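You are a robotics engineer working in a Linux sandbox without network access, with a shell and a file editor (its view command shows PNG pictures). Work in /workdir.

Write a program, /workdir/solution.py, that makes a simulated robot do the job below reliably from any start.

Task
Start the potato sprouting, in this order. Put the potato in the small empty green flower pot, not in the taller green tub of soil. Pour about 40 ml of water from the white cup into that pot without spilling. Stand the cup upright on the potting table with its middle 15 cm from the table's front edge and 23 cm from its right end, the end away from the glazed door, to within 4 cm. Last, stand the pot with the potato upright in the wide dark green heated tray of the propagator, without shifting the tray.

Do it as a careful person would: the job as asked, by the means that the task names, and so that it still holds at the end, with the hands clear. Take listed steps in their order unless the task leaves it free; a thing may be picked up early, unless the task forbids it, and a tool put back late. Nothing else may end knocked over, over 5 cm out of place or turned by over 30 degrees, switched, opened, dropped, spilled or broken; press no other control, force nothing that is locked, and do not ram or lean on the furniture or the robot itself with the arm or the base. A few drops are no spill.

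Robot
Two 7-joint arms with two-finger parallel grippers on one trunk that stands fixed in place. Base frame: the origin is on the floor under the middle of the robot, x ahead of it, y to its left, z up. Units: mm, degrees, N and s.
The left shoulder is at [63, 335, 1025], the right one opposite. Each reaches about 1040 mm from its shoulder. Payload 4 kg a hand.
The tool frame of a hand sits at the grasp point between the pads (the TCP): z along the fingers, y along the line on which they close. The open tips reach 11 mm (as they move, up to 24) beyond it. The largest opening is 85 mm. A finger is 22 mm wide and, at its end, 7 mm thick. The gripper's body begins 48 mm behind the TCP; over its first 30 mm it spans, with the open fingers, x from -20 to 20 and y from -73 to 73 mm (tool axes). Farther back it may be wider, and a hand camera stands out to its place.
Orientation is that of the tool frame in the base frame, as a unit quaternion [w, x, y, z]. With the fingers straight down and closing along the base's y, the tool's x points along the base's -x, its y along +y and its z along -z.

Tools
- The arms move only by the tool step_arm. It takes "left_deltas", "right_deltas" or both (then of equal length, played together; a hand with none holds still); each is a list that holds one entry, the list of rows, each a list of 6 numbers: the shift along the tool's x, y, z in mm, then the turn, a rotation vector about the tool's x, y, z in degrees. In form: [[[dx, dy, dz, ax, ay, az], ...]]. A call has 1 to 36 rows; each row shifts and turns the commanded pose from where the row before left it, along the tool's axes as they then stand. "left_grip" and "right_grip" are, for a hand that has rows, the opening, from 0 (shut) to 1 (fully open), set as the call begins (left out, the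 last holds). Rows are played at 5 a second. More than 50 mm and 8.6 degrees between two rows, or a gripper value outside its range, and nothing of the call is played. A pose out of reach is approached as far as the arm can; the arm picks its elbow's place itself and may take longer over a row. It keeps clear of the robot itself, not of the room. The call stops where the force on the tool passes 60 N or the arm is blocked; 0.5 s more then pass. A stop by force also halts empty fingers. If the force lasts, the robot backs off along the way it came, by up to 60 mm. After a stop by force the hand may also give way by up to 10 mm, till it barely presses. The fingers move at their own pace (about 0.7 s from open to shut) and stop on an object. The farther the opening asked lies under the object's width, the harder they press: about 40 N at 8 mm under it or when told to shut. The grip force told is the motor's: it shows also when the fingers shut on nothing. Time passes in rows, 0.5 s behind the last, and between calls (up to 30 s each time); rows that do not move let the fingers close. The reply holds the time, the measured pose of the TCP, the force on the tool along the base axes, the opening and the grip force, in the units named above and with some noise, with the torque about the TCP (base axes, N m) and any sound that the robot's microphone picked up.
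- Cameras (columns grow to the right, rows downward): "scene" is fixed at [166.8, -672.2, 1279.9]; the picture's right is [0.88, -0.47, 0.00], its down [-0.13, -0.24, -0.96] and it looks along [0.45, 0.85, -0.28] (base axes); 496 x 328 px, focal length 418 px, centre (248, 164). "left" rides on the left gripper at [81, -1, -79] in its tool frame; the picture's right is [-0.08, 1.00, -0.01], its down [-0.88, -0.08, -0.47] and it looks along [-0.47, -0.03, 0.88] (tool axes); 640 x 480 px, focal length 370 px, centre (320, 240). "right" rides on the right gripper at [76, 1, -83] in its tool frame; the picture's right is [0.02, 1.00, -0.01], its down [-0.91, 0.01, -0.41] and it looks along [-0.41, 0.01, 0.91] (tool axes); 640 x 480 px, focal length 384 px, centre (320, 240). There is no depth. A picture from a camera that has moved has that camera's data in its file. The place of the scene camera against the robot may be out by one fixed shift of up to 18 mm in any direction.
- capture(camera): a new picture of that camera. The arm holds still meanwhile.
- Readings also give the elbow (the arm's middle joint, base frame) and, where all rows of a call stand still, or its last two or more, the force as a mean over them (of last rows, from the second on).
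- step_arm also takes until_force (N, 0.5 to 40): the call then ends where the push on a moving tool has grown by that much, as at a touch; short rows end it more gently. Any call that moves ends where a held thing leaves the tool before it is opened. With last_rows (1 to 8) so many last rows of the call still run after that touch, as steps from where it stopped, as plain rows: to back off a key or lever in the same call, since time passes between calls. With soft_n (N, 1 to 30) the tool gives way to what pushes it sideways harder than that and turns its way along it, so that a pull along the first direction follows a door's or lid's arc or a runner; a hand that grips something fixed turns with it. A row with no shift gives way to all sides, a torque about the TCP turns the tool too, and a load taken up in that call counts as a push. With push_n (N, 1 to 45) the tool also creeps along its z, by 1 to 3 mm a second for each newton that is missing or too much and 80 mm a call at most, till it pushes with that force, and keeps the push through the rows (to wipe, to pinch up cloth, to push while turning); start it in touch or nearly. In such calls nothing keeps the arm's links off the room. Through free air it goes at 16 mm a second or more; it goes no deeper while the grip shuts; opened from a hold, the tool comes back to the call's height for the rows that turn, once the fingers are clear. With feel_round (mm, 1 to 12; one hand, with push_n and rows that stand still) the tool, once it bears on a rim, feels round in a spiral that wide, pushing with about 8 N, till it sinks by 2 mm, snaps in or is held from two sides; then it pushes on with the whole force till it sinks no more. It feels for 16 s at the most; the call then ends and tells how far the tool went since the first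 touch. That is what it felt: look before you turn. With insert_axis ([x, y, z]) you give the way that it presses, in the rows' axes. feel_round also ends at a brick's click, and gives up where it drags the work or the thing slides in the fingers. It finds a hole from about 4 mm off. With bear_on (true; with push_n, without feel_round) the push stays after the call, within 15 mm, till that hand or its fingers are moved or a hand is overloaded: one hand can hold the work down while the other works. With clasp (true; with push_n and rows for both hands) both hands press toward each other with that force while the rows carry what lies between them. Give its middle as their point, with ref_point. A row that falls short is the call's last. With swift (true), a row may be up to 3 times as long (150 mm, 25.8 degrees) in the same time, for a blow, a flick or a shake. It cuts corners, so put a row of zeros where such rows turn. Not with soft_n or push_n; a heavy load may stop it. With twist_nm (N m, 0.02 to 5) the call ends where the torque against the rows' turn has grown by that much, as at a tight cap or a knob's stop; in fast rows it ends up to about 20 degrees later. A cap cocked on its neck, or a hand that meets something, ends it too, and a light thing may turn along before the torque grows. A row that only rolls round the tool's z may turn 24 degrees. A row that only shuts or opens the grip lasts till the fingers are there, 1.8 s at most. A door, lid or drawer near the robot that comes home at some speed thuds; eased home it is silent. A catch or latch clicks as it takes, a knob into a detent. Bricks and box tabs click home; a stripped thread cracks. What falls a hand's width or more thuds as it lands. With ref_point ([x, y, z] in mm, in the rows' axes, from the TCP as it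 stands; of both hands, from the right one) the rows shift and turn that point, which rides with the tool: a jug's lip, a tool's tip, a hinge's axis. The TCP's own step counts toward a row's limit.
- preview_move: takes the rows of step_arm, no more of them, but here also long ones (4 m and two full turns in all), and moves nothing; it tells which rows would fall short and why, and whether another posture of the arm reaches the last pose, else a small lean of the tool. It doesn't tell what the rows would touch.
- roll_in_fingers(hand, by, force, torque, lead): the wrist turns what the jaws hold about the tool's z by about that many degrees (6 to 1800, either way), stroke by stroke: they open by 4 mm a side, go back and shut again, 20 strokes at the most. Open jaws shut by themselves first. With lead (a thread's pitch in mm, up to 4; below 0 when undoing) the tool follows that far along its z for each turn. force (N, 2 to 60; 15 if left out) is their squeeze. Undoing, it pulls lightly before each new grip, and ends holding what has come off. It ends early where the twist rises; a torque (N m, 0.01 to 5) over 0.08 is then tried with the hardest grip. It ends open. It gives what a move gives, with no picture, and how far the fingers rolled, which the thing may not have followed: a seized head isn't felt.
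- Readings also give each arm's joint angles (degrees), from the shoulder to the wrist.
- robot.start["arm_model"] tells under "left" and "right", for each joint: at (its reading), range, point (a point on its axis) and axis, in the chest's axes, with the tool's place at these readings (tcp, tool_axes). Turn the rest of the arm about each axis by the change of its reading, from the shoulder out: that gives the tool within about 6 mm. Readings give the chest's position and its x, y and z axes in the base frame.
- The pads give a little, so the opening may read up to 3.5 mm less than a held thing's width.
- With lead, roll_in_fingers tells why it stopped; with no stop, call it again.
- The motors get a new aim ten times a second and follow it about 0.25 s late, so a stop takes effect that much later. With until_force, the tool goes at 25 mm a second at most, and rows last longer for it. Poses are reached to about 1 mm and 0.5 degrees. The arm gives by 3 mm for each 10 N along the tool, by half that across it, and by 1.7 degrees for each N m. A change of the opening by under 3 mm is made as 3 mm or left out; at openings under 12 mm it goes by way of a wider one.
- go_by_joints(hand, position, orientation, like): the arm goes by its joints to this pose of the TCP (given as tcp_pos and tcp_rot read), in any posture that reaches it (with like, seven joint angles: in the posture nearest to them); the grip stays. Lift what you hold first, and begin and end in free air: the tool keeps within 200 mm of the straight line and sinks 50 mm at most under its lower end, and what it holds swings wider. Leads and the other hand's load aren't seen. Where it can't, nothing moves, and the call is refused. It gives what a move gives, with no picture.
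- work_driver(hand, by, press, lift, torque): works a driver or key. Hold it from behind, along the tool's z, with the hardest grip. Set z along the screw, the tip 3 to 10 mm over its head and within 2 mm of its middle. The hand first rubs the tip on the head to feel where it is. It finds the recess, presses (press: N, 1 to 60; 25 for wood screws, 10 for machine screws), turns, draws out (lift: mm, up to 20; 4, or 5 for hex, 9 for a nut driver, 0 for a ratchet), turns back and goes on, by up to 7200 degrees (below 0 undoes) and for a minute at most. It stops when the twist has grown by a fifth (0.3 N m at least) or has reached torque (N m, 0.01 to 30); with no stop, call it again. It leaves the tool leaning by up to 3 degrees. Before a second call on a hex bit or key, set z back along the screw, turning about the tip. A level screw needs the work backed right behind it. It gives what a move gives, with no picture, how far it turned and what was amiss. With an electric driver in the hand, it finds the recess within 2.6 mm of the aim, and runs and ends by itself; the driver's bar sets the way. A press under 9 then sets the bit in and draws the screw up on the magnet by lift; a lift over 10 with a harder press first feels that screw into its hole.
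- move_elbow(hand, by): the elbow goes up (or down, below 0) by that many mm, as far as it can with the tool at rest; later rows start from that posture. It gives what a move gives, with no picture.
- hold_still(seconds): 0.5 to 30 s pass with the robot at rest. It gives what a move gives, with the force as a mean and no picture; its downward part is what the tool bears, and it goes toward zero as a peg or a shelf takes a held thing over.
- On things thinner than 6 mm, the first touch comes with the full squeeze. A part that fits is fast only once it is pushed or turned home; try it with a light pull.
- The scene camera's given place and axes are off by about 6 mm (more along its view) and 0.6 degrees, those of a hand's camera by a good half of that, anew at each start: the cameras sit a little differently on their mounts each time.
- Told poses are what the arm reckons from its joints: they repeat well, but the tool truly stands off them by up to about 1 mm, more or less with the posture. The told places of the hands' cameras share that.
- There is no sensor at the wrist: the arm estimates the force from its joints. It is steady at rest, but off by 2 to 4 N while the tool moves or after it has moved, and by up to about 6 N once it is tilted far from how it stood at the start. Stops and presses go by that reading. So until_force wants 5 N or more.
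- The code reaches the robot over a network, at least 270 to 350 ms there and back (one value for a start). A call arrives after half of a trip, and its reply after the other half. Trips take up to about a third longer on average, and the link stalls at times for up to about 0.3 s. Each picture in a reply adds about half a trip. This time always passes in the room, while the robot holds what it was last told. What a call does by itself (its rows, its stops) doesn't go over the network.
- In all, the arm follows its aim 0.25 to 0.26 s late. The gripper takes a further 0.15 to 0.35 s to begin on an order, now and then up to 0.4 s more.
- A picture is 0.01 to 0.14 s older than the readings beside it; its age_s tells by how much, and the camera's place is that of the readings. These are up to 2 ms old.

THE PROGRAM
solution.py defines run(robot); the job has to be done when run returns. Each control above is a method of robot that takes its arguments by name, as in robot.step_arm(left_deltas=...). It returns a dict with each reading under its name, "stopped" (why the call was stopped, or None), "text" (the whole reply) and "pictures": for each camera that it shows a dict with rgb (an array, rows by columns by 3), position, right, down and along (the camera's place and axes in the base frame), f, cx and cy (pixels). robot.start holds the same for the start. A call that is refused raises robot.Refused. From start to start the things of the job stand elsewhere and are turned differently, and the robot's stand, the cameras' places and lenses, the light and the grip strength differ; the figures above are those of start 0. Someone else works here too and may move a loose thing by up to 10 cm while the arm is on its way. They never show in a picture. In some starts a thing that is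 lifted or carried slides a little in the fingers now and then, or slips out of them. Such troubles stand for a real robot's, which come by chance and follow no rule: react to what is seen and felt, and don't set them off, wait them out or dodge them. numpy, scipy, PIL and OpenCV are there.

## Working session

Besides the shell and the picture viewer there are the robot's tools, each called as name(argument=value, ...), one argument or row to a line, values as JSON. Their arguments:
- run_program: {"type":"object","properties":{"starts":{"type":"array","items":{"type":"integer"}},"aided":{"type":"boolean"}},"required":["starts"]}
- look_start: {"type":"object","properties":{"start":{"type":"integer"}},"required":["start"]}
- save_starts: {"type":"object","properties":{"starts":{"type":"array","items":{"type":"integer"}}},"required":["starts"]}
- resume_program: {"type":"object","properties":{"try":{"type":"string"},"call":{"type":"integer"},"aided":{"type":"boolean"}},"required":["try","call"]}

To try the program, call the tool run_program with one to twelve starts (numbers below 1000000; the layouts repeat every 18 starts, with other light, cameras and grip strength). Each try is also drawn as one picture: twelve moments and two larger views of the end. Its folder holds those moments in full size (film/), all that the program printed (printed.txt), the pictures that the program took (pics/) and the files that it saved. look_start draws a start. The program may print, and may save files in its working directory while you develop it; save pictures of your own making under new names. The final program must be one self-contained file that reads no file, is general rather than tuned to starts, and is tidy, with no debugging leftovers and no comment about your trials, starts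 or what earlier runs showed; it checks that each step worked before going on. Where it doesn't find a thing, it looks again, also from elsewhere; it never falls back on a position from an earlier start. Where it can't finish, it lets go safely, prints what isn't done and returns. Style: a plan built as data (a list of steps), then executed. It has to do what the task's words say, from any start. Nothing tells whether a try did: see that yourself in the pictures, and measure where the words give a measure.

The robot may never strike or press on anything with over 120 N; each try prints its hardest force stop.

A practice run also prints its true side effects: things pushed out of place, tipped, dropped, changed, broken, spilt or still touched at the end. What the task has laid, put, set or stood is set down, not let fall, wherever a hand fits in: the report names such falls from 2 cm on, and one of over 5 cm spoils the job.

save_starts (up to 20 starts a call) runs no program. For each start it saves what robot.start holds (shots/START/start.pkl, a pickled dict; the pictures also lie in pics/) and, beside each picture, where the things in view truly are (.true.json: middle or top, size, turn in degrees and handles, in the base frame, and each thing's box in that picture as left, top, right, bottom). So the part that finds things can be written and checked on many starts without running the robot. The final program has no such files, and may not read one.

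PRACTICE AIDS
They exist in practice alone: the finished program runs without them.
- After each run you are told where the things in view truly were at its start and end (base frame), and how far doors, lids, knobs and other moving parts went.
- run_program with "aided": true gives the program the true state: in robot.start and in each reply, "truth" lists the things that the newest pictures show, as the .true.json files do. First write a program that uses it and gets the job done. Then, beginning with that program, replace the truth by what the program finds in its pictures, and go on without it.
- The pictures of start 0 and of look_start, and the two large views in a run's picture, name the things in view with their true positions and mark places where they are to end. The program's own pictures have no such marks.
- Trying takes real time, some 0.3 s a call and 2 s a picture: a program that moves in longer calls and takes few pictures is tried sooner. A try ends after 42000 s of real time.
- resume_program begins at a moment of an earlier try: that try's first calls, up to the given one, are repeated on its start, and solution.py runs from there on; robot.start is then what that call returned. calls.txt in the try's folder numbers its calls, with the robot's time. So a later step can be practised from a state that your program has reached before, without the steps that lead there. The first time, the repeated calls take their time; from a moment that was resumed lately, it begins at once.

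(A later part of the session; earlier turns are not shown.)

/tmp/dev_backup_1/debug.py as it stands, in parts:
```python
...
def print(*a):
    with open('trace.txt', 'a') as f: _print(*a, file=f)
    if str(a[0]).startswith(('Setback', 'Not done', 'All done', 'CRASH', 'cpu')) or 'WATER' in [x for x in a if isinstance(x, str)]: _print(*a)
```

```bash
cd /workdir; cat dev/p1_vision.py
```

```text
"""Pot the potato, water it, put the cup aside and stand the pot in the propagator.

Lengths are in mm, angles in degrees and places in the base frame unless said otherwise.
"""
from contextlib import suppress
from dataclasses import dataclass, field, replace
from functools import lru_cache
from itertools import product

import cv2
import numpy as np
from scipy import ndimage
from scipy.optimize import brentq, least_squares, minimize
from scipy.spatial import ConvexHull
from scipy.spatial.transform import Rotation

UP = np.array([0.0, 0.0, 1.0])


# ---------------------------------------------------------------- geometry

def turn(vector):
    """The matrix of a rotation vector."""
    return Rotation.from_rotvec(np.asarray(vector, float), degrees=True).as_matrix()


def turn_vector(matrix):
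    return Rotation.from_matrix(matrix).as_rotvec(degrees=True)


def swing(direction, onto):
    """The least turn that takes one direction onto another."""
    return Rotation.align_vectors([onto], [direction])[0].as_matrix()


def towards(heading):
    return np.array([np.cos(np.radians(heading)), np.sin(np.radians(heading)), 0.0])


def heading_of(vector):
    return float(np.degrees(np.arctan2(vector[1], vector[0])))


def wrap(angle):
    return (angle + 180.0) % 360.0 - 180.0


def apart(a, b):
    """Distance in plan."""
    return float(np.linalg.norm((np.asarray(a) - b)[:2]))


@dataclass
class Pose:
    at: np.ndarray
    axes: np.ndarray = field(default_factory=lambda: np.eye(3))

    def __matmul__(self, other):
        return Pose(self.outer(other.at), self.axes @ other.axes)

    def inverse(self):
        return Pose(-self.at @ self.axes, self.axes.T)

    def outer(self, points):
        """Points of this frame in the frame that holds it."""
        return np.asarray(points, float) @ self.axes.T + self.at

    def inner(self, points):
        return (np.asarray(points, float) - self.at) @ self.axes

    def shifted(self, by):
        return Pose(self.at + by, self.axes)

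    @property
    def tilt(self):
        return float(np.degrees(np.arccos(np.clip(self.axes[2, 2], -1, 1))))


def ring(height, radius, count=48):
    angle = np.linspace(0, 2 * np.pi, count, endpoint=False)
    return np.stack([radius * np.cos(angle), radius * np.sin(angle), np.full(count, height)], -1)


def box_corners(low, high):
    return np.array(list(product(*zip(low, high))), float)


def finger_boxes(opening):
    """The two fingers as boxes (low corner, high corner) in the tool frame."""
    y = opening / 2
    tip = np.sqrt(57.0 ** 2 - (y - 5.2) ** 2) - 32.0
    finger = [((-11, y, tip - 38), (11, y + 7, tip)),
              ((-8, y, tip - 44), (8, y + 14, tip - 11)),
              ((-14, y, tip - 62), (14, y + 18, tip - 37)),
              ((-19, y - 4, tip - 100), (19, y + 31, tip - 45))]
    return finger + [((lo[0], -hi[1], lo[2]), (hi[0], -lo[1], hi[2])) for lo, hi in finger]


def hand_pose(at, heading, lean):
    """The fingers lean from straight down toward the heading, with the camera on their upper side."""
    return Pose(np.array(at, float), turn(heading * UP) @ turn([0, -lean, 0]) @ np.diag([1.0, -1.0, -1.0]))


def hand_angles(pose):
    heading = heading_of(np.cross(UP, pose.axes[:, 1]))
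    return heading, heading_of([-pose.axes[2, 2], pose.axes[:, 2] @ towards(heading)])


def backed(pose, by):
    return pose.shifted(-by * pose.axes[:, 2])


def subdivide(start, way, mm, degrees):
    """Poses along a way, no farther apart than this."""
    for goal in way:
        shift, spin = goal.at - start.at, turn_vector(start.axes.T @ goal.axes)
        count = int(np.ceil(max(np.linalg.norm(shift) / mm, np.linalg.norm(spin) / degrees) - 1e-6))
        for share in np.linspace(0, 1, count + 1)[1:]:
            yield Pose(start.at + share * shift, start.axes @ turn(share * spin))
        start = goal


# ---------------------------------------------------------------- pictures

class View:
    """A hand camera's picture, with the camera's place and colour cast corrected."""

    def __init__(self, picture, tool, opening, mount=None, gain=1.0):
        axes = np.column_stack([picture[k] for k in ("right", "down", "along")])
        self.camera = Pose(np.array(picture["position"], float), axes) @ (mount or Pose(np.zeros(3)))
        self.tool = tool
        self.focal = picture["f"]
        self.centre = np.array([picture["cx"], picture["cy"]]) - 0.5
        self.rgb = (picture["rgb"] * gain).astype(np.float32)
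        self.free = np.ones(self.rgb.shape[:2], np.float32)
        for box in finger_boxes(opening):
            self.cover(tool.outer(box_corners(*box)))

    def project(self, points):
        seen = self.camera.inner(points)
        return self.centre + self.focal * seen[..., :2] / np.maximum(seen[..., 2:], 1.0)

    def cover(self, points):
        """Leave out the part of the picture that a body with these corners hides."""
        hull = cv2.convexHull(self.project(points).round().astype(np.int32))
        cv2.fillConvexPoly(self.free, hull, 0)
        cv2.polylines(self.free, [hull], True, 0, 7)

    def shows(self, points):
        """The share of these points that is in plain sight."""
        return float(sample(self.free, self.project(points)).mean())

    def pixels_per_mm(self, point):
        return self.focal / max(self.camera.inner(point)[2], 30.0)

    def shade(self, colour, blur=0.8):
        return cv2.GaussianBlur(colour(*cv2.split(self.rgb)).astype(np.float32), (0, 0), blur)


def sample(image, pixels):
    return ndimage.map_coordinates(image, [pixels[..., 1], pixels[..., 0]], order=1)


def climb(score, start, steps):
    """The point near the start at which a score is highest."""
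    for _ in range(2):
        options = {"initial_simplex": np.vstack([start, start + np.diag(steps)]), "xatol": 0.01, "fatol": 0.01}
        start = minimize(lambda x: -score(x), start, method="Nelder-Mead", options=options).x
    return start


def pad_edges(inset):
    """Points along the edges of the pale sides of the open finger pads, in the tool frame."""
    inner, outer, back = 44.05 + inset, 49.25 - inset, -26.3 + inset
    edge = [(inner, z) for z in np.linspace(-24, 4, 10)] + [(outer, z) for z in np.linspace(-24, -2, 10)]
    edge += [(y, back) for y in np.linspace(45, 48.3, 6)]
    return np.array([(11.0, side * y, z) for side in (-1, 1) for y, z in edge])


def calibrate(view):
    """How a camera truly sits on its bracket, and its white balance, from the fingers it sees."""
    pale = view.shade(lambda r, g, b: np.minimum(np.minimum(r, g), b), 1.0)

    def pixels(inset, shift, roll):
        seen = (view.camera.inner(view.tool.outer(pad_edges(inset))) - shift) @ turn(roll * UP)
        return view.project(view.camera.outer(seen))

    def contrast(gap, shift, roll):
        return sample(pale, pixels(gap, shift, roll)) - sample(pale, pixels(-gap, shift, roll))

    shifts = np.array(list(product(range(-10, 11), range(-10, 11), range(-18, 19))), float)
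    best = np.r_[shifts[np.clip(contrast(1.0, shifts[:, None], 0.0), -30, 50).mean(1).argmax()], 0.0]
    best = climb(lambda x: contrast(0.3, x[:3], x[3]).mean(), best, [0.4] * 4)
    grey = np.array([np.median(sample(plane, pixels(2.0, best[:3], best[3]))) for plane in cv2.split(view.rgb)])
    return Pose(best[:3], turn(best[3] * UP)), np.array([0.965, 1.0, 1.04]) * grey.mean() / grey


# ---------------------------------------------------------------- things

class Kind:
    """The shape and colour of a sort of thing; its frame has the origin on the table under it.

    colour is a function of red, green and blue that is higher on the thing than round it, by about
    contrast. hue gives the ranges of log(red / green) and log(green / blue) on it. yaws are the turns
    to try when searching, and slack is how far its true outline may lie from that of the points.
    """

    def __init__(self, name, points, colour=None, contrast=20.0, hue=None, yaws=(0,), slack=1.5):
        self.name, self.points, self.colour, self.contrast = name, points, colour, contrast
        self.hue, self.yaws, self.slack = hue, yaws, slack
        self.faces = np.unique(ConvexHull(points).equations.round(4), axis=0)


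@dataclass
class Thing:
    kind: Kind
    pose: Pose
    size: float = 1.0
    match: float = 0.0

    @property
    def at(self):
        return self.pose.at

    @property
    def points(self):
        return self.pose.outer(self.kind.points * self.size)

    @property
    def height(self):
        return self.kind.points[:, 2].max() * self.size

    @property
    def radius(self):
        return np.hypot(*self.kind.points[:, :2].T).max() * self.size

    def on_axis(self, share):
        """The point at this share of its height."""
        return self.pose.outer(share * self.height * UP)

    def gap(self, points):
        """How far the nearest of these points is outside the thing, at least."""
        inner, faces = self.pose.inner(points) / self.size, self.kind.faces
        return float((inner @ faces[:, :3].T + faces[:, 3]).max(1).min() * self.size)


def lathe(*profile, count=48):
    return np.vstack([ring(height, radius, count) for height, radius in profile])


def green(r, g, b):
    return g - r


def dark_green(r, g, b):
    return 100 * np.clip(np.log((g + 10) / (r + 10)), 0, 0.25)


def white(r, g, b):
    return np.minimum(r, b) - 0.5 * np.maximum(r, g)


def yellow(r, g, b):
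    return 140 * np.log((np.minimum(r, g) + 35) / (b + 35))


def red(r, g, b):
    return r - 1.3 * g


def brown(r, g, b):
    return np.clip((np.log((r + 10) / (b + 10)) - 0.1) / 0.2, 0, 1)


BALL = lathe(*[(1 - np.cos(a), np.sin(a)) for a in np.linspace(0.1, np.pi - 0.1, 11)], count=24)
# The tray's back wall is higher than the others, which from the front looks like a deeper tray.
BASIN = np.vstack([ring(0, 8, 16) + corner for corner in box_corners((-98, -172, 0), (123, 172, 49))])

POTATO = Kind("potato", BALL * [32.5, 26, 24], yellow, 20, ((-0.05, 0.4), (0.2, 1.3)), (0, 45, 90, 135), 2.5)
POT = Kind("pot", lathe((0, 27.2), (30, 32.6), (58, 37.8), (72, 39.7)), green, 30, ((-3, -0.4), (0.3, 2)))
CUP = Kind("cup", lathe((0, 25), (1, 26.8), (3, 27.8), (36, 30.7), (70.3, 33.9)), white, 40,
           ((-0.15, 0.12), (-0.2, 0.15)))
TRAY = Kind("tray", BASIN, dark_green, 20, ((-1.2, -0.2), (0.05, 0.8)), range(-15, 16, 3), 4.0)
CLAY_POT = Kind("clay pot", lathe((0, 41), (87, 57), (108, 60)), red, 25, ((0.4, 2), (0, 1.5)), slack=2.5)
TUB = Kind("tub", lathe((0, 44), (120, 52)), green, 30, ((-3, -0.3), (0.2, 2)), slack=2.5)

# Parts of the propagator to keep clear of, in the frame of its tray.
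FITTINGS = (Kind("front wall", box_corners((-107, -181, 0), (-100, 181, 49))),
            Kind("back wall", box_corners((100, -181, 0), (107, 181, 75))),
            Kind("left wall", box_corners((-107, 174, 0), (107, 181, 49))),
            Kind("right wall", box_corners((-107, -181, 0), (107, -174, 49))),
            Kind("dial", box_corners((-135, 83, 0), (-100, 117, 42))),
            Kind("grow light", box_corners((-55, -185, 315), (135, 185, 360))))


@lru_cache
def hand_parts(opening):
    """The fingers, palm, camera and wrist as bodies with points all over them, in the tool frame."""
    boxes = finger_boxes(opening) + [((-20, -40, -78), (20, 40, -48)), ((30, -30, -125), (108, 30, -62))]
    shapes = [np.array(list(product(*np.linspace(low, high, 4).T))) for low, high in boxes]
    shapes.append(lathe(*[(z, 46) for z in range(-80, -360, -25)], count=16))
    return [Kind("hand", points) for points in shapes]


def hand_points(opening):
    return np.vstack([part.points for part in hand_parts(round(opening))])


def outline(view, thing, count=90):
    """Even samples round a thing's outline: weights over its points, and outward normals in the picture."""
    pixels = view.project(thing.points)
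    first = cv2.convexHull(pixels.astype(np.float32), returnPoints=False).ravel()
    second = np.roll(first, -1)
    sides = pixels[second] - pixels[first]
    lengths = np.linalg.norm(sides, axis=1) + 1e-9
    ends = np.cumsum(lengths)
    along = (np.arange(count) + 0.5) * ends[-1] / count
    side = np.searchsorted(ends, along)
    share = (ends[side] - along) / lengths[side]
    weights = np.zeros((count, len(pixels)))
    weights[np.arange(count), first[side]] = share
    weights[np.arange(count), second[side]] += 1 - share
    return weights, sides[side][:, ::-1] * [1, -1] / lengths[side, None]


def edges_near(view, shade, thing, reach):
    """Where the thing's colour ends within reach of its outline, for the part that is in plain sight."""
    weights, normals = outline(view, thing)
    pixels = view.project(weights @ thing.points)
    span = max(2.5, reach * view.pixels_per_mm(thing.points.mean(0)))
    offsets = np.arange(-span, span + 0.01, 0.25)
    lines = pixels[:, None] + offsets[:, None] * normals[:, None]
    inside, outside = lines - normals[:, None], lines + normals[:, None]
    clear = np.minimum(sample(view.free, inside), sample(view.free, outside)) > 0.99
    fall = (sample(shade, inside) - sample(shade, outside)) * clear
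    best = (fall * (1 - 0.4 * (offsets / span) ** 2)).argmax(1)
    rows = np.arange(len(best))
    in_sight = clear[:, len(offsets) // 2]
    strong = in_sight & (fall[rows, best] > 3.0)
    return weights[strong], normals[strong], lines[rows, best][strong], in_sight


def fit(thing, views, leeway, reaches=(14, 8, 4, 2)):
    """Move a thing until its outline lies on the edges in the views.

    leeway tells how far each of x, y, z, the turns about them and the size may be from the guess.
    The result's match is the share of the outline in sight that lies on an edge.
    """
    leeway, slack = np.array(leeway, float), thing.kind.slack
    loose = leeway > 0
    shades = [view.shade(thing.kind.colour) for view in views]

    def moved(amounts):
        change = np.zeros(7)
        change[loose] = amounts * leeway[loose]
        pose = Pose(thing.at + change[:3], turn(change[3:6]) @ thing.pose.axes)
        return Thing(thing.kind, pose, thing.size + change[6])

    def misses(amounts, found):
        points = moved(amounts).points
        return [((view.project(weights @ points) - pixels) * normals).sum(1) / view.pixels_per_mm(points.mean(0))
                for view, (weights, normals, pixels, _) in zip(views, found)]

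    amounts = np.zeros(loose.sum())
    for reach in np.maximum(reaches, 1.5 * slack):
        found = [edges_near(view, shade, moved(amounts), reach) for view, shade in zip(views, shades)]
        amounts = least_squares(lambda a: np.concatenate(misses(a, found) + [np.tile(a / 4, 16)]), amounts,
                                loss="cauchy", f_scale=reach / 4, max_nfev=12).x
    found = [edges_near(view, shade, moved(amounts), 4 * slack) for view, shade in zip(views, shades)]
    shares = [(np.abs(miss) < slack).sum() / max(in_sight.sum(), 0.4 * len(in_sight))
              for miss, (*_, in_sight) in zip(misses(amounts, found), found)]
    return replace(moved(amounts), match=float(min(shares)))


def square_grid(half, pitch):
    steps = np.arange(-(half // pitch), half // pitch + 1) * pitch
    return np.array([(x, y, 0.0) for x, y in product(steps, steps)])


def guesses(view, kind, near, within, count=4):
    """The poses near a point on the table at which the view looks most like this kind of thing."""
    shade = np.where(view.free > 0, view.shade(kind.colour, 1.5), np.nan)
    shade[[0, -1]] = shade[:, [0, -1]] = np.nan
    band = 3 + np.ptp(kind.points[:, 0]) // 40
    offsets, found = square_grid(40, band), []

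    def shade_at(pixels):
        pixels = np.clip(pixels + 0.5, 0, np.array(shade.shape[::-1]) - 1).astype(int)
        return shade[pixels[..., 1], pixels[..., 0]]

    for cell, yaw in product(square_grid(within + 39, 80), kind.yaws):
        thing = Thing(kind, Pose(near + cell, turn(yaw * UP)))
        if view.shows(thing.on_axis(0.5) + offsets) == 0:
            continue
        weights, normals = outline(view, thing, 32)
        pixels = view.project(weights @ thing.points + offsets[:, None])
        step = normals * band * view.pixels_per_mm(thing.on_axis(0.5))
        falls = np.tanh((shade_at(pixels - step) - shade_at(pixels + step)) / kind.contrast)
        scores = np.nansum(falls, 1) / np.maximum(np.isfinite(falls).sum(1), 20)
        found.append((scores.max(), thing.pose.shifted(offsets[scores.argmax()])))
    poses = []
    for score, pose in sorted(found, key=lambda pair: -pair[0]):
        if score > 0.3 and len(poses) < count and all(apart(pose.at, other.at) > 25 for other in poses):
            poses.append(pose)
    return poses


def stands_out(view, thing):
    """By how much a thing differs from its surroundings; zero if it is out of sight or its hue is wrong."""
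    weights, normals = outline(view, thing)
    pixels = view.project(weights @ thing.points)
    step = normals * max(2.0, 1.5 * thing.kind.slack * view.pixels_per_mm(thing.points.mean(0)))
    clear = np.minimum(sample(view.free, pixels - step), sample(view.free, pixels + step)) > 0.99
    if clear.mean() < 0.3:
        return 0.0
    inside, outside = (np.array([sample(plane, (pixels + side * step)[clear]) for plane in cv2.split(view.rgb)])
                       for side in (-1, 1))
    hues = np.median(-np.diff(np.log(inside + 2), axis=0), axis=1)
    if not all(low < hue < high for hue, (low, high) in zip(hues, thing.kind.hue)):
        return 0.0
    return float(np.quantile(thing.kind.colour(*inside) - thing.kind.colour(*outside), 0.25))


def likeness(view, thing):
    """Above zero if the view bears the thing out; the higher, the better."""
    contrast = stands_out(view, thing) / thing.kind.contrast
    plausible = thing.match > 0.65 and abs(thing.size - 1) < 0.15 and contrast > 0.4
    return (thing.match + 0.3 * min(contrast, 2.0)) * plausible


def best_of(view, kind, poses, size=None):
    """The upright thing of this kind that the view shows at about one of these poses, or None."""
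    leeway = [30, 30, 0, 0, 0, 60 * (len(kind.yaws) > 1), 0.03 * (size is None)]
    things = [fit(Thing(kind, pose, size or 1.0), [view], leeway) for pose in poses]
    best = max(things, key=lambda thing: likeness(view, thing), default=None)
    return best if best and likeness(view, best) > 0 else None


def holds_potato(view, pot):
    """Whether a view down into the pot shows something brown in it."""
    disc = np.vstack([ring(45, radius, 4 * radius) for radius in range(2, 24, 2)])
    r, g, b = (sample(plane, view.project(pot.pose.outer(disc))) for plane in cv2.split(view.rgb))
    return ((r > 0.9 * g) & (r > 1.2 * b + 4)).mean() > 0.2


def table_corner(view, height):
    """The table's front right corner, with x toward the back and y along the front edge, or None."""
    shade, steps, best = view.shade(brown, 1.2), np.arange(-300, 301, 2.0), (0.0, None)
    grid = square_grid(300, 2).reshape(len(steps), len(steps), 3)
    for yaw in np.arange(-15, 15.1, 0.5):
        frame = Pose(np.r_[view.camera.at[:2], height], turn(yaw * UP))
        pixels = view.project(frame.outer(grid))
        plan = np.where(sample(view.free, pixels) > 0.99, sample(shade, pixels), np.nan)
        front, end = (np.nansum(np.gradient(plan, axis=axis), 1 - axis) for axis in (0, 1))
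        i, j = front.argmax(), end.argmax()
        if min(front[i], end[j]) > 8 and front[i] + end[j] > best[0] and np.nanmean(plan[i:i + 100, j:j + 100]) > 0.7:
            best = front[i] + end[j], frame @ Pose(np.array([steps[i], steps[j], 0.0]))
    return best[1]


# ---------------------------------------------------------------- water

CUP_FLOOR, CUP_RIM = 3.2, 70.3


def bore(height):
    """The inner radius of a cup of size 1."""
    return 25.8 + 7.2 * (height - CUP_FLOOR) / (CUP_RIM - CUP_FLOOR)


def water_below(level, tilt=0.0):
    """The ml in a cup of size 1 whose axis meets the water's surface at this height."""
    height = np.linspace(CUP_FLOOR, CUP_RIM, 800)
    dry = np.clip((height - level) / (bore(height) * np.tan(np.radians(tilt)) + 1e-6), -1, 1)
    area = bore(height) ** 2 * (np.arccos(dry) - dry * np.sqrt(1 - dry ** 2))
    return area.mean() * (CUP_RIM - CUP_FLOOR) / 1000


def tilt_that_leaves(ml, cup):
    def excess(tilt):
        return water_below(CUP_RIM - bore(CUP_RIM) * np.tan(np.radians(tilt)), tilt) * cup.size ** 3 - ml

    return brentq(excess, 0, 85) if ml > 1 else 86.0


def gauge(view, cup):
    """The ml in a cup that is seen from above, and the cup with its axis set through the water's middle.

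    The water shows as a disc that is bluer than the cup's wall; it looks larger the higher it stands.
    """
    blue = view.shade(lambda r, g, b: np.log((b + 10) / (r + 10)), 1.0)
    light = view.shade(lambda r, g, b: np.log(r + g + b + 30), 0.7)
    circle, mouth = ring(0, cup.size, 60), cup.on_axis(1)

    def middle(disc):
        return cup.pose.outer(disc * UP * cup.size) + disc * [1, 1, 0]

    def steps(shade, disc, gap):
        inside, outside = (view.project(middle(disc) + circle * (bore(disc[..., 2:]) + by)) for by in (-gap, gap))
        return (sample(shade, inside) - sample(shade, outside)) * sample(view.free, outside)

    def edge(disc):
        return np.tanh(10 * steps(blue, disc, 0.6)).mean() + np.tanh(3 * np.abs(steps(light, disc, 0.3))).mean()

    discs = np.vstack([square_grid(8, 1.0) + level * UP for level in range(4, 56, 2)])
    disc = discs[np.tanh(10 * steps(blue, discs[:, None], 1.0)).mean(1).argmax()]
    disc = climb(edge, disc, [0.5, 0.5, 1.5])
    if np.median(steps(blue, disc, 1.0)) < 0.04:
        return 0.0, cup
    axes = swing(cup.pose.axes[:, 2], mouth - middle(disc)) @ cup.pose.axes
    return water_below(disc[2]) * cup.size ** 3, replace(cup, pose=Pose(mouth - cup.height * axes[:, 2], axes))
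```

```bash
cd /workdir; ls dev runs shots; cat dev/util.py; ls /tmp/*.py; nproc; free -g
```

```text
dev:
base.py
debug.py
e1.py
e2.py
e3.py
inhand.py
make.sh
mont.py
moves.py
p1_vision.py
p2_arm.py
p3_job.py
pics.py
pourtest.py
pt.sh
raw.py
rem.py
show.py
tr.py
util.py
vis0.py
watch.py
watch2.py

runs:
002_start0
004_start0
005_start0
006_start0
007_start0
008_start1
009_start1
010_start1
010_start2
010_start3
011_start2
012_start2
013_start2
014_start2
015_start4
015_start5
015_start6
015_start7
016_start4
017_start4
018_start4
019_start4
020_start4
021_start4
022_start4
023_start4
024_start4
025_start4
026_start4
027_start4
028_start4
029_start4
030_start4
031_start4
032_start4
033_start4

shots:
0
1
10
11
12
13
14
15
16
17
18
19
2
20
21
22
23
24
25
26
27
28
29
3
30
31
32
33
34
35
4
5
6
7
8
9
import sys; sys.path.insert(0,'/workdir/dev')
import pickle, json, numpy as np, cv2, glob
from p1_vision import *
from vis0 import shot, q2m
from mont import mont
np.set_printoptions(suppress=True,precision=2,linewidth=170)
def toolpose(r,h): return Pose(np.array(r[h+'_tcp_pos'],float),q2m(r[h+'_tcp_rot']))
def views_of(L):
    cal={};last={};out=[]
    for i,(tag,r) in enumerate(L):
        last.update(r)
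        for h,p in r.get('pictures',{}).items():
            if h=='scene': continue
            a=(p,toolpose(last,h),last[h+'_gripper_width'])
            if h not in cal: cal[h]=calibrate(View(*a))
            v=View(*a,*cal[h]); v.tag=tag; v.i=i; v.hand=h; v.truth={t['name']:t for t in r.get('truth') or []}; v.clock=last['clock']; out.append(v)
    return out
def run_views(run):
    return views_of(pickle.load(open(glob.glob(f'/workdir/runs/{run}*/log.pkl')[0],'rb')))
def draw(v,things,im=None):
    im=np.clip(v.rgb,0,255).astype('uint8').copy() if im is None else im
    for t in things:
        w,n=outline(v,t)
        for u in v.project(w@t.points):
            if abs(u).max()<2000: cv2.circle(im,tuple((u*16).round().astype(int).tolist()),12,(255,0,255),-1,cv2.LINE_AA,4)
    return im

KINDS={k.name:k for k in (POTATO,POT,CUP,TRAY,CLAY_POT,TUB)}
def notes(run):
    N=pickle.load(open(glob.glob(f'/workdir/runs/{run}*/notes.pkl')[0],'rb'))
    return [(i,w,t and Thing(KINDS[t[0]],Pose(t[1],t[2]),t[3],t[4])) for i,w,t in N]
def sheet(ims,cols,scale=1,out='/tmp/m.png'):
    ims=list(ims)+[np.zeros_like(ims[0])]*(-len(ims)%cols)
    im=np.vstack([np.hstack(ims[i:i+cols]) for i in range(0,len(ims),cols)])
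    cv2.imwrite(out,cv2.resize(im,None,fx=scale,fy=scale,interpolation=cv2.INTER_AREA)[...,::-1])
def label(im,t,s=1.0): return cv2.putText(np.ascontiguousarray(im),str(t),(6,int(30*s)),0,s,(255,0,255),2)
/tmp/a.py
/tmp/b.py
/tmp/fp.py
/tmp/tab.py
2
               total        used        free      shared  buff/cache   available
Mem:               3           0           3           0           0           3
Swap:              0           0           0
```

View /workdir/start0/pics/000_scene.png

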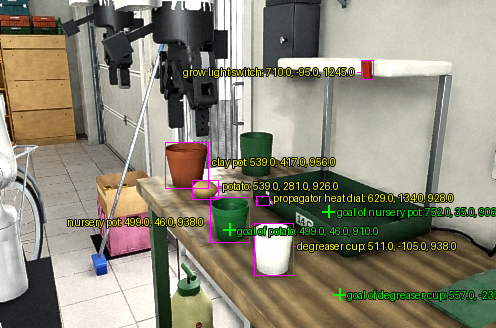

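```bash
cd /workdir; cat /tmp/a.py; echo ------; cat /tmp/b.py; echo -----; cat dev/tr.py; echo ----; cat dev/raw.py; echo ---; cat dev/show.py; cat dev/vis0.py | head -30; ls runs/015_start6; cat runs/015_start6/trace.txt | head -150
```

```text
import sys,time; sys.path.insert(0,'/workdir'); sys.dont_write_bytecode=True
from solution import *
import pickle,json,glob
c=Thing(CUP,Pose(np.zeros(3)),0.997); print([(m,round(tilt_that_leaves(m,c),1)) for m in (10,14,18.5,27,35,59,77)])
for s in range(18):
    T={}
    for f in glob.glob(f'/workdir/shots/{s}/pics/*.true.json'):
        j=json.load(open(f))
        for t in (j if isinstance(j,list) else j.get('things',[])): T[t['name']]=t
    if s==0:
        class R: start=pickle.load(open('/workdir/shots/0/start.pkl','rb'))
        rd=dict(R.start); l,r=Arm(R,'left',rd),Arm(R,'right',rd); l.other,r.other=r,l; rd['left_gripper_width']=63
        l.aim=HOLDS[CUP].pose(c,0,50); l.load=replace(c,pose=l.aim.inverse())
    b=Bench([l,r]); P=lambda n:np.r_[(T[n].get('centre') or T[n].get('top'))[:2],900.]
    b.things={POT:Thing(POT,Pose(P('nursery pot'))),TRAY:Thing(TRAY,Pose(P('propagator tray'))),CLAY_POT:Thing(CLAY_POT,Pose(P('clay pot')))}
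    for shift in ([0,0,0],[90,0,0]):
        pot=Thing(POT,Pose(P('nursery pot')+shift)); t=time.time(); d=pouring_direction(b,l,pot)
        w,v=pouring_way(l,pot,d),steadying_way(pot,d)
        print(s,d,'L',np.round([l.strain(p) for p in w],1),round(b.clearance(l,w,ignoring=[POT,r])),'R',np.round([r.strain(p) for p in v],1),round(b.clearance(r,v,ignoring=[POT,l])),end=' | ')
    print(round(time.time()-t,2))
------
import sys,time; sys.path.insert(0,'/workdir/dev')
from util import *
ims=[]
for run,idx in (('015_start4',(89,99,109)),('015_start6',(68,78,88))):
    V=run_views(run)
    for i in idx:
        v=next(v for v in V if v.i>=i); c=np.clip(v.project(np.array(v.truth['nursery pot']['centre'])+[0,0,36]).astype(int),150,330)
        ims.append(label(cv2.resize((255*(np.clip(v.rgb,0,255)/255)**.6).astype('uint8')[c[1]-150:c[1]+150,c[0]-150:c[0]+150],None,fx=1.55,fy=1.55),v.i))
sheet(ims,3)
-----
import sys; sys.path.insert(0,'/workdir/dev')
from util import *
L=pickle.load(open(glob.glob(f'/workdir/runs/{sys.argv[1]}*/log.pkl')[0],'rb'))
last={}; R={}
for i,(t,r) in enumerate(L):
    R.update(r)
    for o in r.get('truth') or []:
        if o['name'] in ('potato','nursery pot','degreaser cup','clay pot') and (len(sys.argv)<3 or o['name'].endswith(tuple(sys.argv[2:]))):
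            c=np.r_[o['centre'],o['tilt']]
            if o['name'] not in last or abs(c-last[o['name']]).max()>2.5: print(i,t[:4],R['clock'],o['name'][-6:],c,o['yaw'],'L',np.round(R['left_tcp_pos']),'R',np.round(R['right_tcp_pos'])); last[o['name']]=c
----
import sys,os; sys.path.insert(0,'/workdir/dev')
from util import *
L=pickle.load(open(glob.glob(f'/workdir/runs/{sys.argv[1]}*/log.pkl')[0],'rb')); R={}; prev=None
for i,(t,r) in enumerate(L):
    R.update(r)
    if int(sys.argv[2])<=i<=int(sys.argv[3]):
        T={o['name']:o for o in r.get('truth') or []}
        s=[(list(map(int,T[n]['centre'])),int(T[n]['yaw']),T[n]['tilt']) if n in T else None for n in('nursery pot','potato')]
        extra=[l for l in r['text'].split('\n') if l and not l.startswith(('left','right','chest','clock'))]
        if s!=prev: print(i,str(t)[:4],R['clock'],*s,np.round(R['left_tcp_pos']),np.round(R['left_force']),str(extra)[:60] if t!='capture' else '')
        prev=s
---
import sys; sys.path.insert(0,'/workdir/dev')
from util import *
cols,scale=int(sys.argv[1]),float(sys.argv[2]); ims=[]
for a in sys.argv[3:]:
    run,idx=a.split(':'); V=run_views(run); N=notes(run)
    for i in idx.split(','):
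        v=next(v for v in V if v.i>=int(i)); ims.append(label(draw(v,[t for j,w,t in N if j==v.i and t]),v.i))
sheet(ims,cols,scale)
import numpy as np, cv2, pickle
from scipy import ndimage as ndi
from scipy.optimize import least_squares
def proj(p,X):
    d=np.asarray(X,float)-p['position']; z=d@p['along']
    return np.stack([p['cx']+p['f']*(d@p['right'])/z,p['cy']+p['f']*(d@p['down'])/z],-1)
def ray(p,uv):
    uv=np.asarray(uv,float)
    return p['along']+((uv[...,0:1]-p['cx'])*p['right']+(uv[...,1:2]-p['cy'])*p['down'])/p['f']
def onz(p,uv,z):
    r=ray(p,uv); return p['position']+r*((z-p['position'][2])/r[...,2:3])
def samp(img,uv):
    return ndi.map_coordinates(img,[uv[...,1]-0.5,uv[...,0]-0.5],order=1,mode='nearest')
def pics(run,cam=None):
    L=pickle.load(open(f'/workdir/runs/{run}/log.pkl','rb'))
    return [dict(p,tag=t,cam=c,rep={k:v for k,v in r.items() if k!='pictures'}) for t,r in L for c,p in r.get('pictures',{}).items() if cam in (None,c)]
from scipy.spatial.transform import Rotation as Rot
import json
def q2m(q): return Rot.from_quat([q[1],q[2],q[3],q[0]]).as_matrix()
def shot(s):
    d=pickle.load(open(f'/workdir/shots/{s}/start.pkl','rb')); th={}
    for c in ['scene','left','right']:
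        for t in json.load(open(f'/workdir/shots/{s}/pics/000_{c}.true.json'))['things']: th[t['name']]=t
    return d,th
calls.txt
film
film.png
log.pkl
notes.pkl
pics
printed.txt
solution.py
trace.txt
#0 t0 == view_corner
#1 t6 at right [470.0, -410.0, 1220.0] [0.0, 15.0] J [9, 4, 26, 72, -6, 90, 16] E 1444
#1 t6 at right [470.0, -410.0, 1220.0] [-0.0, 15.0] J [9, 4, 26, 72, -6, 90, 16] E 1444
#2 t6 corner ([376.9, -482.2, 900.0], -3.5)
#2 t6 at right [470.0, -410.0, 1220.0] [0.0, 15.0] J [9, 4, 26, 72, -6, 90, 16] E 1444
Done: find the table's front right corner
#2 t6 at right [470.0, -410.0, 1220.0] [0.0, 15.0] J [9, 4, 26, 72, -6, 90, 16] E 1444
#2 t6 == survey
#3 t13 at left [480.0, 200.0, 1200.0] [18.0, 37.0] J [6, 0, -31, 90, 32, 70, -61] E 1446
#4 t13 see pot None
#5 t17 at left [480.0, -50.0, 1200.0] [18.0, 37.0] J [43, 31, -37, 54, 56, 99, -84] E 1389
#6 t17 see pot ([494.3, 39.6, 900.0], 0.985, 1.0, 80)
#7 t20 at left [440.0, -160.0, 1200.0] [-25.0, 37.0] J [35, 28, -51, 63, 52, 76, -56] E 1400
#8 t20 see pot ([492.8, 36.2, 900.0], 1.0, 0.75, 100)
    pot [494.4, 41.2, 891.8] 0 1.006 0.75
    potato [460.9, 212.5, 891.8] 119 1.006 1.0
    cup [474.6, -98.5, 891.8] 0 1.011 1.0
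    tray [729.7, -1.4, 891.8] -4 0.996 0.94
    clay pot [536.0, 394.4, 891.8] 0 0.997 1.0
    tub [766.3, 368.7, 891.8] 0 0.995 1.0
Done: find the things on the table
#8 t20 == take
#11 t30 at left [440.0, 250.0, 1000.0] [-61.0, 27.0] J [-68, 42, -97, 114, 33, 51, 21] E 1343
#12 t30 see potato ([461.7, 211.5, 891.8], 1.006, 0.88, 26)
#14 t32 see potato ([461.8, 211.3, 891.8], 1.005, 0.89, 27)
#16 t35 see potato ([459.1, 211.8, 891.8], 1.03, 0.79, 8)
#18 t38 see potato None
#20 t40 load [-1.9, 2.8, 13.2] [26.2, -0.0, -51.0] 0.79 w 52.9 25.1
#20 t40 == put_in_pot
#22 t45 at left [497.0, 43.0, 1037.0] [-30.0, 0.0] J [7, 40, -56, 66, 32, 89, -26] E 1349
#23 t45 load [-1.9, 2.8, 13.2] [26.2, -0.0, -51.0] 0.79 w 52.9 25.4
#23 t45 see cup ([475.2, -97.4, 891.8], 1.001, 0.92, 18)
#23 t45 see pot ([496.1, 40.3, 891.8], 0.993, 0.89, 54)
#26 t50 load [-1.9, 2.8, 13.2] [26.2, -0.0, -51.0] 0.79 w 52.9 25.4
#26 t50 see pot ([496.3, 40.4, 891.8], 0.99, 1.0, 26)
#30 t59 at left [467.0, 60.0, 1042.0] [-34.0, 25.0] J [-18, 21, -68, 102, 32, 48, -27] E 1420
#31 t59 see potato None
#31 t59 see cup ([475.1, -96.5, 891.8], 1.001, 0.99, 32)
#31 t59 see pot ([495.2, 38.2, 891.8], 0.993, 1.0, 87)
Done: put the potato in the pot
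#32 t59 == take
#35 t66 at left [413.0, -80.0, 988.0] [-15.0, 50.0] J [57, 23, -18, 115, 83, 47, -121] E 1413
#36 t66 see cup ([474.1, -97.4, 891.8], 0.998, 1.0, 84)
#38 t68 see cup ([474.5, -97.8, 891.8], 0.992, 1.0, 79)
#40 t71 see cup ([475.5, -98.1, 891.8], 0.986, 1.0, 54)
#42 t73 see cup ([475.8, -97.4, 891.8], 0.982, 1.0, 46)
#44 t75 load [-5.8, 0.1, 9.9] [44.0, 0.0, -36.6] 1.0 w 63.7 25.3
#44 t75 == pour
#46 t79 at left [407.0, 6.0, 1018.0] [10.0, 50.0] J [60, 21, -17, 110, 65, 66, -123] E 1418
#47 t79 load [-5.8, 0.1, 9.9] [44.0, 0.0, -36.6] 1.0 w 63.7 24.2
#47 t79 see pot ([494.1, 39.2, 891.8], 0.994, 1.0, 83)
#48 t79 water 52.9 tilt 0.2 0.7
#50 t86 load [-5.9, -0.2, 9.8] [44.1, 0.6, -36.6] 1.0 w 63.7 24.2
#50 t86 see pot ([495.3, 38.1, 891.8], 0.993, 1.0, 63)
#52 t87 load [-5.9, -0.2, 9.8] [44.1, 0.6, -36.6] 1.0 w 63.7 24.7
#52 t87 see pot ([495.3, 38.1, 891.8], 0.993, 1.0, 61)
#54 t89 load [-5.9, -0.2, 9.8] [44.1, 0.6, -36.6] 1.0 w 63.7 24.8
#54 t89 see pot ([495.3, 38.3, 891.8], 0.993, 1.0, 61)
#56 t90 load [-5.9, -0.2, 9.8] [44.1, 0.6, -36.6] 1.0 w 63.7 24.6
#56 t90 see pot ([495.3, 38.3, 891.8], 0.993, 1.0, 63)
#58 t92 load [-5.9, -0.2, 9.8] [44.1, 0.6, -36.6] 1.0 w 63.7 24.4
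#58 t92 see pot ([495.4, 37.9, 891.8], 0.993, 1.0, 62)
#60 t93 load [-5.9, -0.2, 9.8] [44.1, 0.6, -36.6] 1.0 w 63.7 24.2
#60 t93 see pot ([495.8, 38.1, 891.8], 0.992, 1.0, 61)
#62 t95 load [-5.9, -0.2, 9.8] [44.1, 0.6, -36.6] 1.0 w 63.7 24.4
#62 t95 see pot ([496.0, 37.9, 891.8], 0.994, 1.0, 57)
#64 t96 load [-5.9, -0.2, 9.8] [44.1, 0.6, -36.6] 1.0 w 63.7 24.7
#64 t96 see pot ([495.8, 38.0, 891.8], 0.993, 0.96, 57)
#66 t98 load [-5.9, -0.2, 9.8] [44.1, 0.6, -36.6] 1.0 w 63.7 24.9
#66 t98 see pot ([496.0, 38.0, 891.8], 0.993, 0.93, 53)
#68 t100 load [-5.9, -0.2, 9.8] [44.1, 0.6, -36.6] 1.0 w 63.7 24.8
#68 t100 see pot ([496.1, 38.0, 891.8], 0.994, 0.9, 51)
#70 t101 load [-5.9, -0.2, 9.8] [44.1, 0.6, -36.6] 1.0 w 63.7 24.0
#70 t101 see pot ([496.3, 38.0, 891.8], 0.994, 0.87, 52)
#72 t103 load [-5.9, -0.2, 9.8] [44.1, 0.6, -36.6] 1.0 w 63.7 24.6
#72 t103 see pot ([496.4, 38.3, 891.8], 0.994, 0.9, 50)
#74 t104 load [-5.9, -0.2, 9.8] [44.1, 0.6, -36.6] 1.0 w 63.7 23.7
#74 t104 see pot ([496.1, 37.8, 891.8], 0.994, 0.78, 42)
#76 t106 load [-5.9, -0.2, 9.8] [44.1, 0.6, -36.6] 1.0 w 63.7 24.3
#76 t106 see pot ([496.5, 38.7, 891.8], 0.996, 0.87, 49)
#78 t107 load [-5.9, -0.2, 9.8] [44.1, 0.6, -36.6] 1.0 w 63.7 24.2
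#78 t107 see pot ([496.6, 38.6, 891.8], 0.996, 0.91, 45)
#80 t109 load [-5.9, -0.2, 9.8] [44.1, 0.6, -36.6] 1.0 w 63.7 23.9
#80 t109 see pot ([496.4, 38.4, 891.8], 0.997, 0.97, 51)
#82 t110 load [-5.9, -0.2, 9.8] [44.1, 0.6, -36.6] 1.0 w 63.7 24.4
#82 t110 see pot ([496.1, 38.2, 891.8], 0.996, 0.96, 48)
#84 t112 load [-5.9, -0.2, 9.8] [44.1, 0.6, -36.6] 1.0 w 63.7 23.9
#84 t112 see pot ([496.2, 38.2, 891.8], 0.997, 0.9, 37)
#86 t113 load [-5.9, -0.2, 9.8] [44.1, 0.6, -36.6] 1.0 w 63.7 24.4
#86 t113 see pot ([496.5, 38.3, 891.8], 0.996, 0.9, 35)
#88 t115 load [-5.9, -0.2, 9.8] [44.1, 0.6, -36.6] 1.0 w 63.7 23.6
#88 t115 see pot ([496.3, 38.4, 891.8], 0.997, 0.92, 34)
#90 t116 load [-5.9, -0.2, 9.8] [44.1, 0.6, -36.6] 1.0 w 63.7 24.0
#90 t116 see pot ([496.5, 38.2, 891.8], 0.996, 0.92, 28)
#92 t118 load [-5.9, -0.2, 9.8] [44.1, 0.6, -36.6] 1.0 w 63.7 24.6
#92 t118 see pot ([496.5, 38.1, 891.8], 0.999, 0.94, 28)
#94 t119 load [-5.9, -0.2, 9.8] [44.1, 0.6, -36.6] 1.0 w 63.7 24.0
#94 t119 see pot ([496.3, 38.2, 891.8], 0.997, 0.94, 31)
#95 t119 load [-5.9, -0.2, 9.8] [44.1, 0.6, -36.6] 1.0 w 63.7 24.0
#95 t119 see pot ([496.3, 38.2, 891.8], 0.998, 0.97, 32)
#96 t119 load [-5.9, -0.2, 9.8] [44.1, 0.6, -36.6] 1.0 w 63.7 24.0
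#96 t119 see pot ([496.3, 38.2, 891.8], 0.998, 0.96, 31)
#97 t119 load [-5.9, -0.2, 9.8] [44.1, 0.6, -36.6] 1.0 w 63.7 24.0
#97 t119 see pot ([496.3, 38.2, 891.8], 0.998, 0.93, 32)
#100 t126 at left [408.0, 6.0, 1019.0] [10.0, 50.0] J [62, 20, -14, 111, 65, 64, -123] E 1419
#101 t126 load [-5.9, -0.2, 9.8] [44.1, 0.6, -36.6] 1.0 w 63.7 24.2
#101 t126 see pot ([494.4, 38.7, 891.8], 0.996, 1.0, 65)
#102 t126 water 10.2 tilt 0.0 0.6
Done: pour the water into the pot
#102 t126 == take
#102 t126 == stand
#102 t126 corner ([372.8, -483.9, 891.8], -3.5)
#104 t133 at left [534.0, -261.0, 957.0] [-45.0, 50.0] J [42, 42, -20, 86, 83, 18, -80] E 1338
#105 t133 load [-5.6, -0.2, 10.1] [43.7, 0.5, -37.1] 1.0 w 63.7 24.0
   #107 ["stopped in row 13 (left hand): the force on the tool changed by as much as was asked; the commanded pose now lies on the row's line, as far along as the tool got"]
#107 t138 touch at 0.2
#109 t140 load [-5.6, -0.2, 10.1] [43.7, 0.5, -37.1] 1.0 w 63.7 23.9
#112 t145 see cup ([536.3, -261.8, 891.8], 1.0, 1.0, 66)
#112 t145 corner ([372.8, -483.9, 891.8], -3.5)
Done: stand the cup at its place
#113 t151 at left [470.0, 410.0, 1212.0] [0.0, 15.0] J [-47, 8, -39, 71, 2, 88, 9] E 1442
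#113 t151 == take
#116 t157 at right [465.0, -13.0, 1002.0] [60.0, 42.0] J [16, 13, -11, 118, -58, 24, 83] E 1435
#117 t157 see pot ([495.6, 35.8, 891.8], 0.995, 1.0, 66)
#119 t159 see pot ([495.7, 36.2, 891.8], 0.992, 1.0, 57)
#121 t161 see pot ([496.1, 36.7, 891.8], 0.989, 0.93, 42)
#123 t165 see pot ([494.7, 38.1, 891.8], 0.984, 0.87, 43)
#125 t167 load [-4.1, -0.5, 17.2] [38.3, -0.0, -42.6] 0.87 w 72.0 16.2
#125 t167 == stand
#127 t173 at right [722.0, -4.0, 967.0] [15.0, 42.0] J [50, 42, 36, 82, -34, 23, 11] E 1336
#128 t173 load [-4.1, -0.5, 17.2] [38.3, -0.0, -42.6] 0.87 w 72.0 16.1
   #130 ["stopped in row 11 (right hand): the force on the tool changed by as much as was asked; the commanded pose now lies on the row's line, as far along as the tool got"]
#130 t178 touch at 0.2
#132 t180 load [-4.1, -0.5, 17.2] [38.3, -0.0, -42.6] 0.87 w 72.0 16.6
#135 t185 see pot ([727.1, -2.4, 895.8], 0.997, 0.99, 42)
Done: stand the pot in the tray
#137 t190 at right [470.0, -410.0, 1212.0] [0.0, 15.0] J [44, 6, 67, 75, -11, 89, 21] E 1443
cpu 11 #137 t190 water [52.9, 10.2] z [891.8]
```

```bash
cd /workdir; python - <<'E'
import pickle,json,glob,numpy as np
d=pickle.load(open('shots/0/start.pkl','rb'))
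m=d['arm_model']['left']
print(m if not isinstance(m,dict) else {k:v for k,v in m.items()})
for s in range(18):
    T={}
    for f in glob.glob(f'/workdir/shots/{s}/pics/*.true.json'):
        for t in json.load(open(f))['things']: T[t['name']]=t
    print(s,{k[-6:]:(v.get('centre') or v.get('top'))[:2] for k,v in T.items() if k in('nursery pot','degreaser cup','potato','propagator tray','clay pot')})
E
python /tmp/a.py
```

```text
{'at': [32.28, -0.58, 4.58, 75.6, 0.02, 105.05, 152.24], 'range': [[-175.0, 175.0], [-126.0, 126.0], [-175.0, 175.0], [2.0, 145.0], [-175.0, 175.0], [-117.0, 117.0], [-175.0, 175.0]], 'point': [[60.0, 330.0, -128.4], [62.9, 334.5, 0.0], [64.5, 341.1, 210.4], [59.7, 336.5, 420.7], [235.1, 237.3, 474.6], [325.6, 189.6, 502.0], [325.3, 189.5, 334.5]], 'axis': [[0.0, 0.0, -1.0], [0.534, 0.8455, 0.0], [-0.0085, 0.0054, 1.0], [0.4648, 0.8854, -0.0008], [0.8554, -0.4488, 0.2584], [0.4647, 0.8854, -0.0005], [-0.0014, 0.0002, -1.0]], 'slides': [False, False, False, False, False, False, False], 'tcp': [325.1, 189.5, 192.5], 'tool_axes': [[-1.0, -0.0012, 0.0014], [-0.0012, 1.0, 0.0002], [-0.0014, 0.0002, -1.0]]}
0 {'potato': [539.0, 281.0], 'ry pot': [499.0, 46.0], 'er cup': [511.0, -105.0], 'r tray': [752.0, 35.0], 'ay pot': [539.0, 417.0]}
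1 {'potato': [514.0, 216.0], 'ry pot': [460.0, 93.0], 'er cup': [505.0, -65.0], 'r tray': [713.0, 68.0], 'ay pot': [489.0, 442.0]}
2 {'potato': [487.0, 165.0], 'ry pot': [477.0, 78.0], 'er cup': [499.0, -80.0], 'r tray': [718.0, 54.0], 'ay pot': [508.0, 436.0]}
3 {'potato': [594.0, 256.0], 'ry pot': [528.0, 70.0], 'er cup': [523.0, -89.0], 'r tray': [767.0, 32.0], 'ay pot': [569.0, 412.0]}
4 {'potato': [514.0, 247.0], 'ry pot': [506.0, 30.0], 'er cup': [515.0, -138.0], 'r tray': [761.0, -31.0], 'ay pot': [577.0, 353.0]}
5 {'potato': [432.0, 265.0], 'ry pot': [497.0, 87.0], 'er cup': [494.0, -44.0], 'r tray': [729.0, 85.0], 'ay pot': [514.0, 446.0]}
6 {'potato': [462.0, 211.0], 'ry pot': [495.0, 40.0], 'er cup': [475.0, -100.0], 'r tray': [733.0, -5.0], 'ay pot': [538.0, 395.0]}
7 {'potato': [443.0, 206.0], 'ry pot': [449.0, 77.0], 'er cup': [425.0, -69.0], 'r tray': [686.0, 29.0], 'ay pot': [494.0, 421.0]}
8 {'potato': [375.0, 259.0], 'ry pot': [419.0, 107.0], 'er cup': [461.0, -68.0], 'r tray': [671.0, 78.0], 'ay pot': [450.0, 438.0]}
9 {'potato': [489.0, 250.0], 'ry pot': [512.0, 35.0], 'er cup': [496.0, -144.0], 'r tray': [737.0, -34.0], 'ay pot': [573.0, 375.0]}
10 {'potato': [517.0, 204.0], 'ry pot': [480.0, 94.0], 'er cup': [519.0, -45.0], 'r tray': [722.0, 81.0], 'ay pot': [491.0, 435.0]}
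11 {'potato': [417.0, 239.0], 'ry pot': [480.0, 70.0], 'er cup': [496.0, -104.0], 'r tray': [710.0, 26.0], 'ay pot': [508.0, 422.0]}
12 {'potato': [514.0, 138.0], 'ry pot': [452.0, 57.0], 'er cup': [441.0, -94.0], 'r tray': [687.0, -2.0], 'ay pot': [520.0, 409.0]}
13 {'potato': [553.0, 304.0], 'ry pot': [521.0, 78.0], 'er cup': [523.0, -78.0], 'r tray': [763.0, 42.0], 'ay pot': [561.0, 429.0]}
14 {'potato': [452.0, 319.0], 'ry pot': [510.0, 91.0], 'er cup': [519.0, -58.0], 'r tray': [751.0, 77.0], 'ay pot': [508.0, 442.0]}
15 {'potato': [510.0, 255.0], 'ry pot': [463.0, 93.0], 'er cup': [496.0, -62.0], 'r tray': [720.0, 58.0], 'ay pot': [513.0, 428.0]}
16 {'potato': [541.0, 257.0], 'ry pot': [482.0, 25.0], 'er cup': [469.0, -114.0], 'r tray': [716.0, -9.0], 'ay pot': [530.0, 397.0]}
17 {'potato': [502.0, 297.0], 'ry pot': [494.0, 63.0], 'er cup': [526.0, -88.0], 'r tray': [732.0, 55.0], 'ay pot': [519.0, 428.0]}
[(10, 74.3), (14, 71.9), (18.5, 69.5), (27, 65.5), (35, 62.1), (59, 53.6), (77, 47.9)]
0 0 L [2.5 0.6 0.  0.1 0.8] 20 R [0.8 0.5] 30 | 0 16 L [0.6 0.1 0.  0.  0.5] 11 R [4.7 2.4] -3 | 0.05
1 0 L [5.1 2.1 0.  0.1 0.7] 25 R [0.6 0.4] 30 | 1 16 L [2.  0.4 0.  0.  0.4] 17 R [2.5 1.4] -3 | 0.05
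2 0 L [3.9 1.4 0.  0.1 0.7] 15 R [0.6 0.4] 25 | 2 16 L [1.3 0.2 0.  0.  0.5] 13 R [3.2 1.8] -3 | 0.05
3 0 L [1.6 0.4 0.  0.1 1.1] 23 R [0.7 0.5] 23 | 3 12 L [0.4 0.  0.  0.1 1.3] 13 R [4.3 2.4] -3 | 0.05
4 -8 L [1.2 0.3 0.  0.2 1.5] 20 R [0.6 0.4] 30 | 4 12 L [0.4 0.  0.  0.1 0.9] 26 R [3.4 1.8] -3 | 0.05
5 4 L [3.6 1.1 0.  0.1 0.7] 15 R [0.8 0.5] 9 | 5 20 L [0.9 0.1 0.  0.  0.4] 8 R [7.4 3.6] -3 | 0.05
6 0 L [2.5 0.6 0.  0.1 0.7] 24 R [0.8 0.5] 22 | 6 12 L [0.6 0.1 0.  0.1 0.8] 13 R [2.8 1.6] -3 | 0.05
7 0 L [5.7 2.3 0.  0.1 0.6] 24 R [0.6 0.4] 21 | 7 16 L [2.1 0.4 0.  0.  0.4] 19 R [2.3 1.3] -3 | 0.05
8 0 L [8.  4.2 0.1 0.1 0.5] 24 R [0.5 0.3] 30 | 8 16 L [4.1 1.2 0.  0.  0.4] 18 R [1.6 1. ] -3 | 0.05
9 -4 L [1.5 0.3 0.  0.1 1.2] 21 R [0.7 0.4] 20 | 9 8 L [0.3 0.  0.  0.1 1.4] 17 R [2.3 1.3] -2 | 0.05
10 0 L [3.8 1.4 0.  0.1 0.8] 14 R [0.6 0.4] 26 | 10 20 L [1.4 0.2 0.  0.  0.4] 16 R [5.4 2.8] -3 | 0.05
11 0 L [3.7 1.2 0.  0.1 0.7] 20 R [0.7 0.4] 14 | 11 16 L [1.1 0.2 0.  0.  0.5] 15 R [3.4 1.8] -3 | 0.05
12 -4 L [4.4 1.6 0.  0.1 0.7] 20 R [0.6 0.4] 30 | 12 12 L [1.7 0.3 0.  0.  0.5] 21 R [1.8 1.1] -3 | 0.05
13 0 L [1.9 0.5 0.  0.1 1.1] 23 R [0.7 0.4] 26 | 13 12 L [0.5 0.  0.  0.1 1.2] 13 R [3.8 2.1] -3 | 0.05
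14 0 L [2.3 0.7 0.  0.1 1. ] 13 R [0.6 0.4] 25 | 14 20 L [0.7 0.1 0.  0.  0.5] 17 R [8.9 4.6] -3 | 0.05
15 -4 L [3.9 1.7 0.  0.1 0.9] 17 R [0.5 0.3] 30 | 15 12 L [1.9 0.4 0.  0.1 0.6] 17 R [1.7 1. ] -3 | 0.05
16 0 L [2.8 0.7 0.  0.1 0.6] 19 R [0.8 0.5] 18 | 16 16 L [0.6 0.1 0.  0.  0.4] 13 R [3.9 2.1] -3 | 0.05
17 4 L [3.4 0.9 0.  0.1 0.6] 21 R [0.9 0.6] 11 | 17 20 L [0.7 0.1 0.  0.  0.4] 11 R [7.  3.4] -3 | 0.05
```

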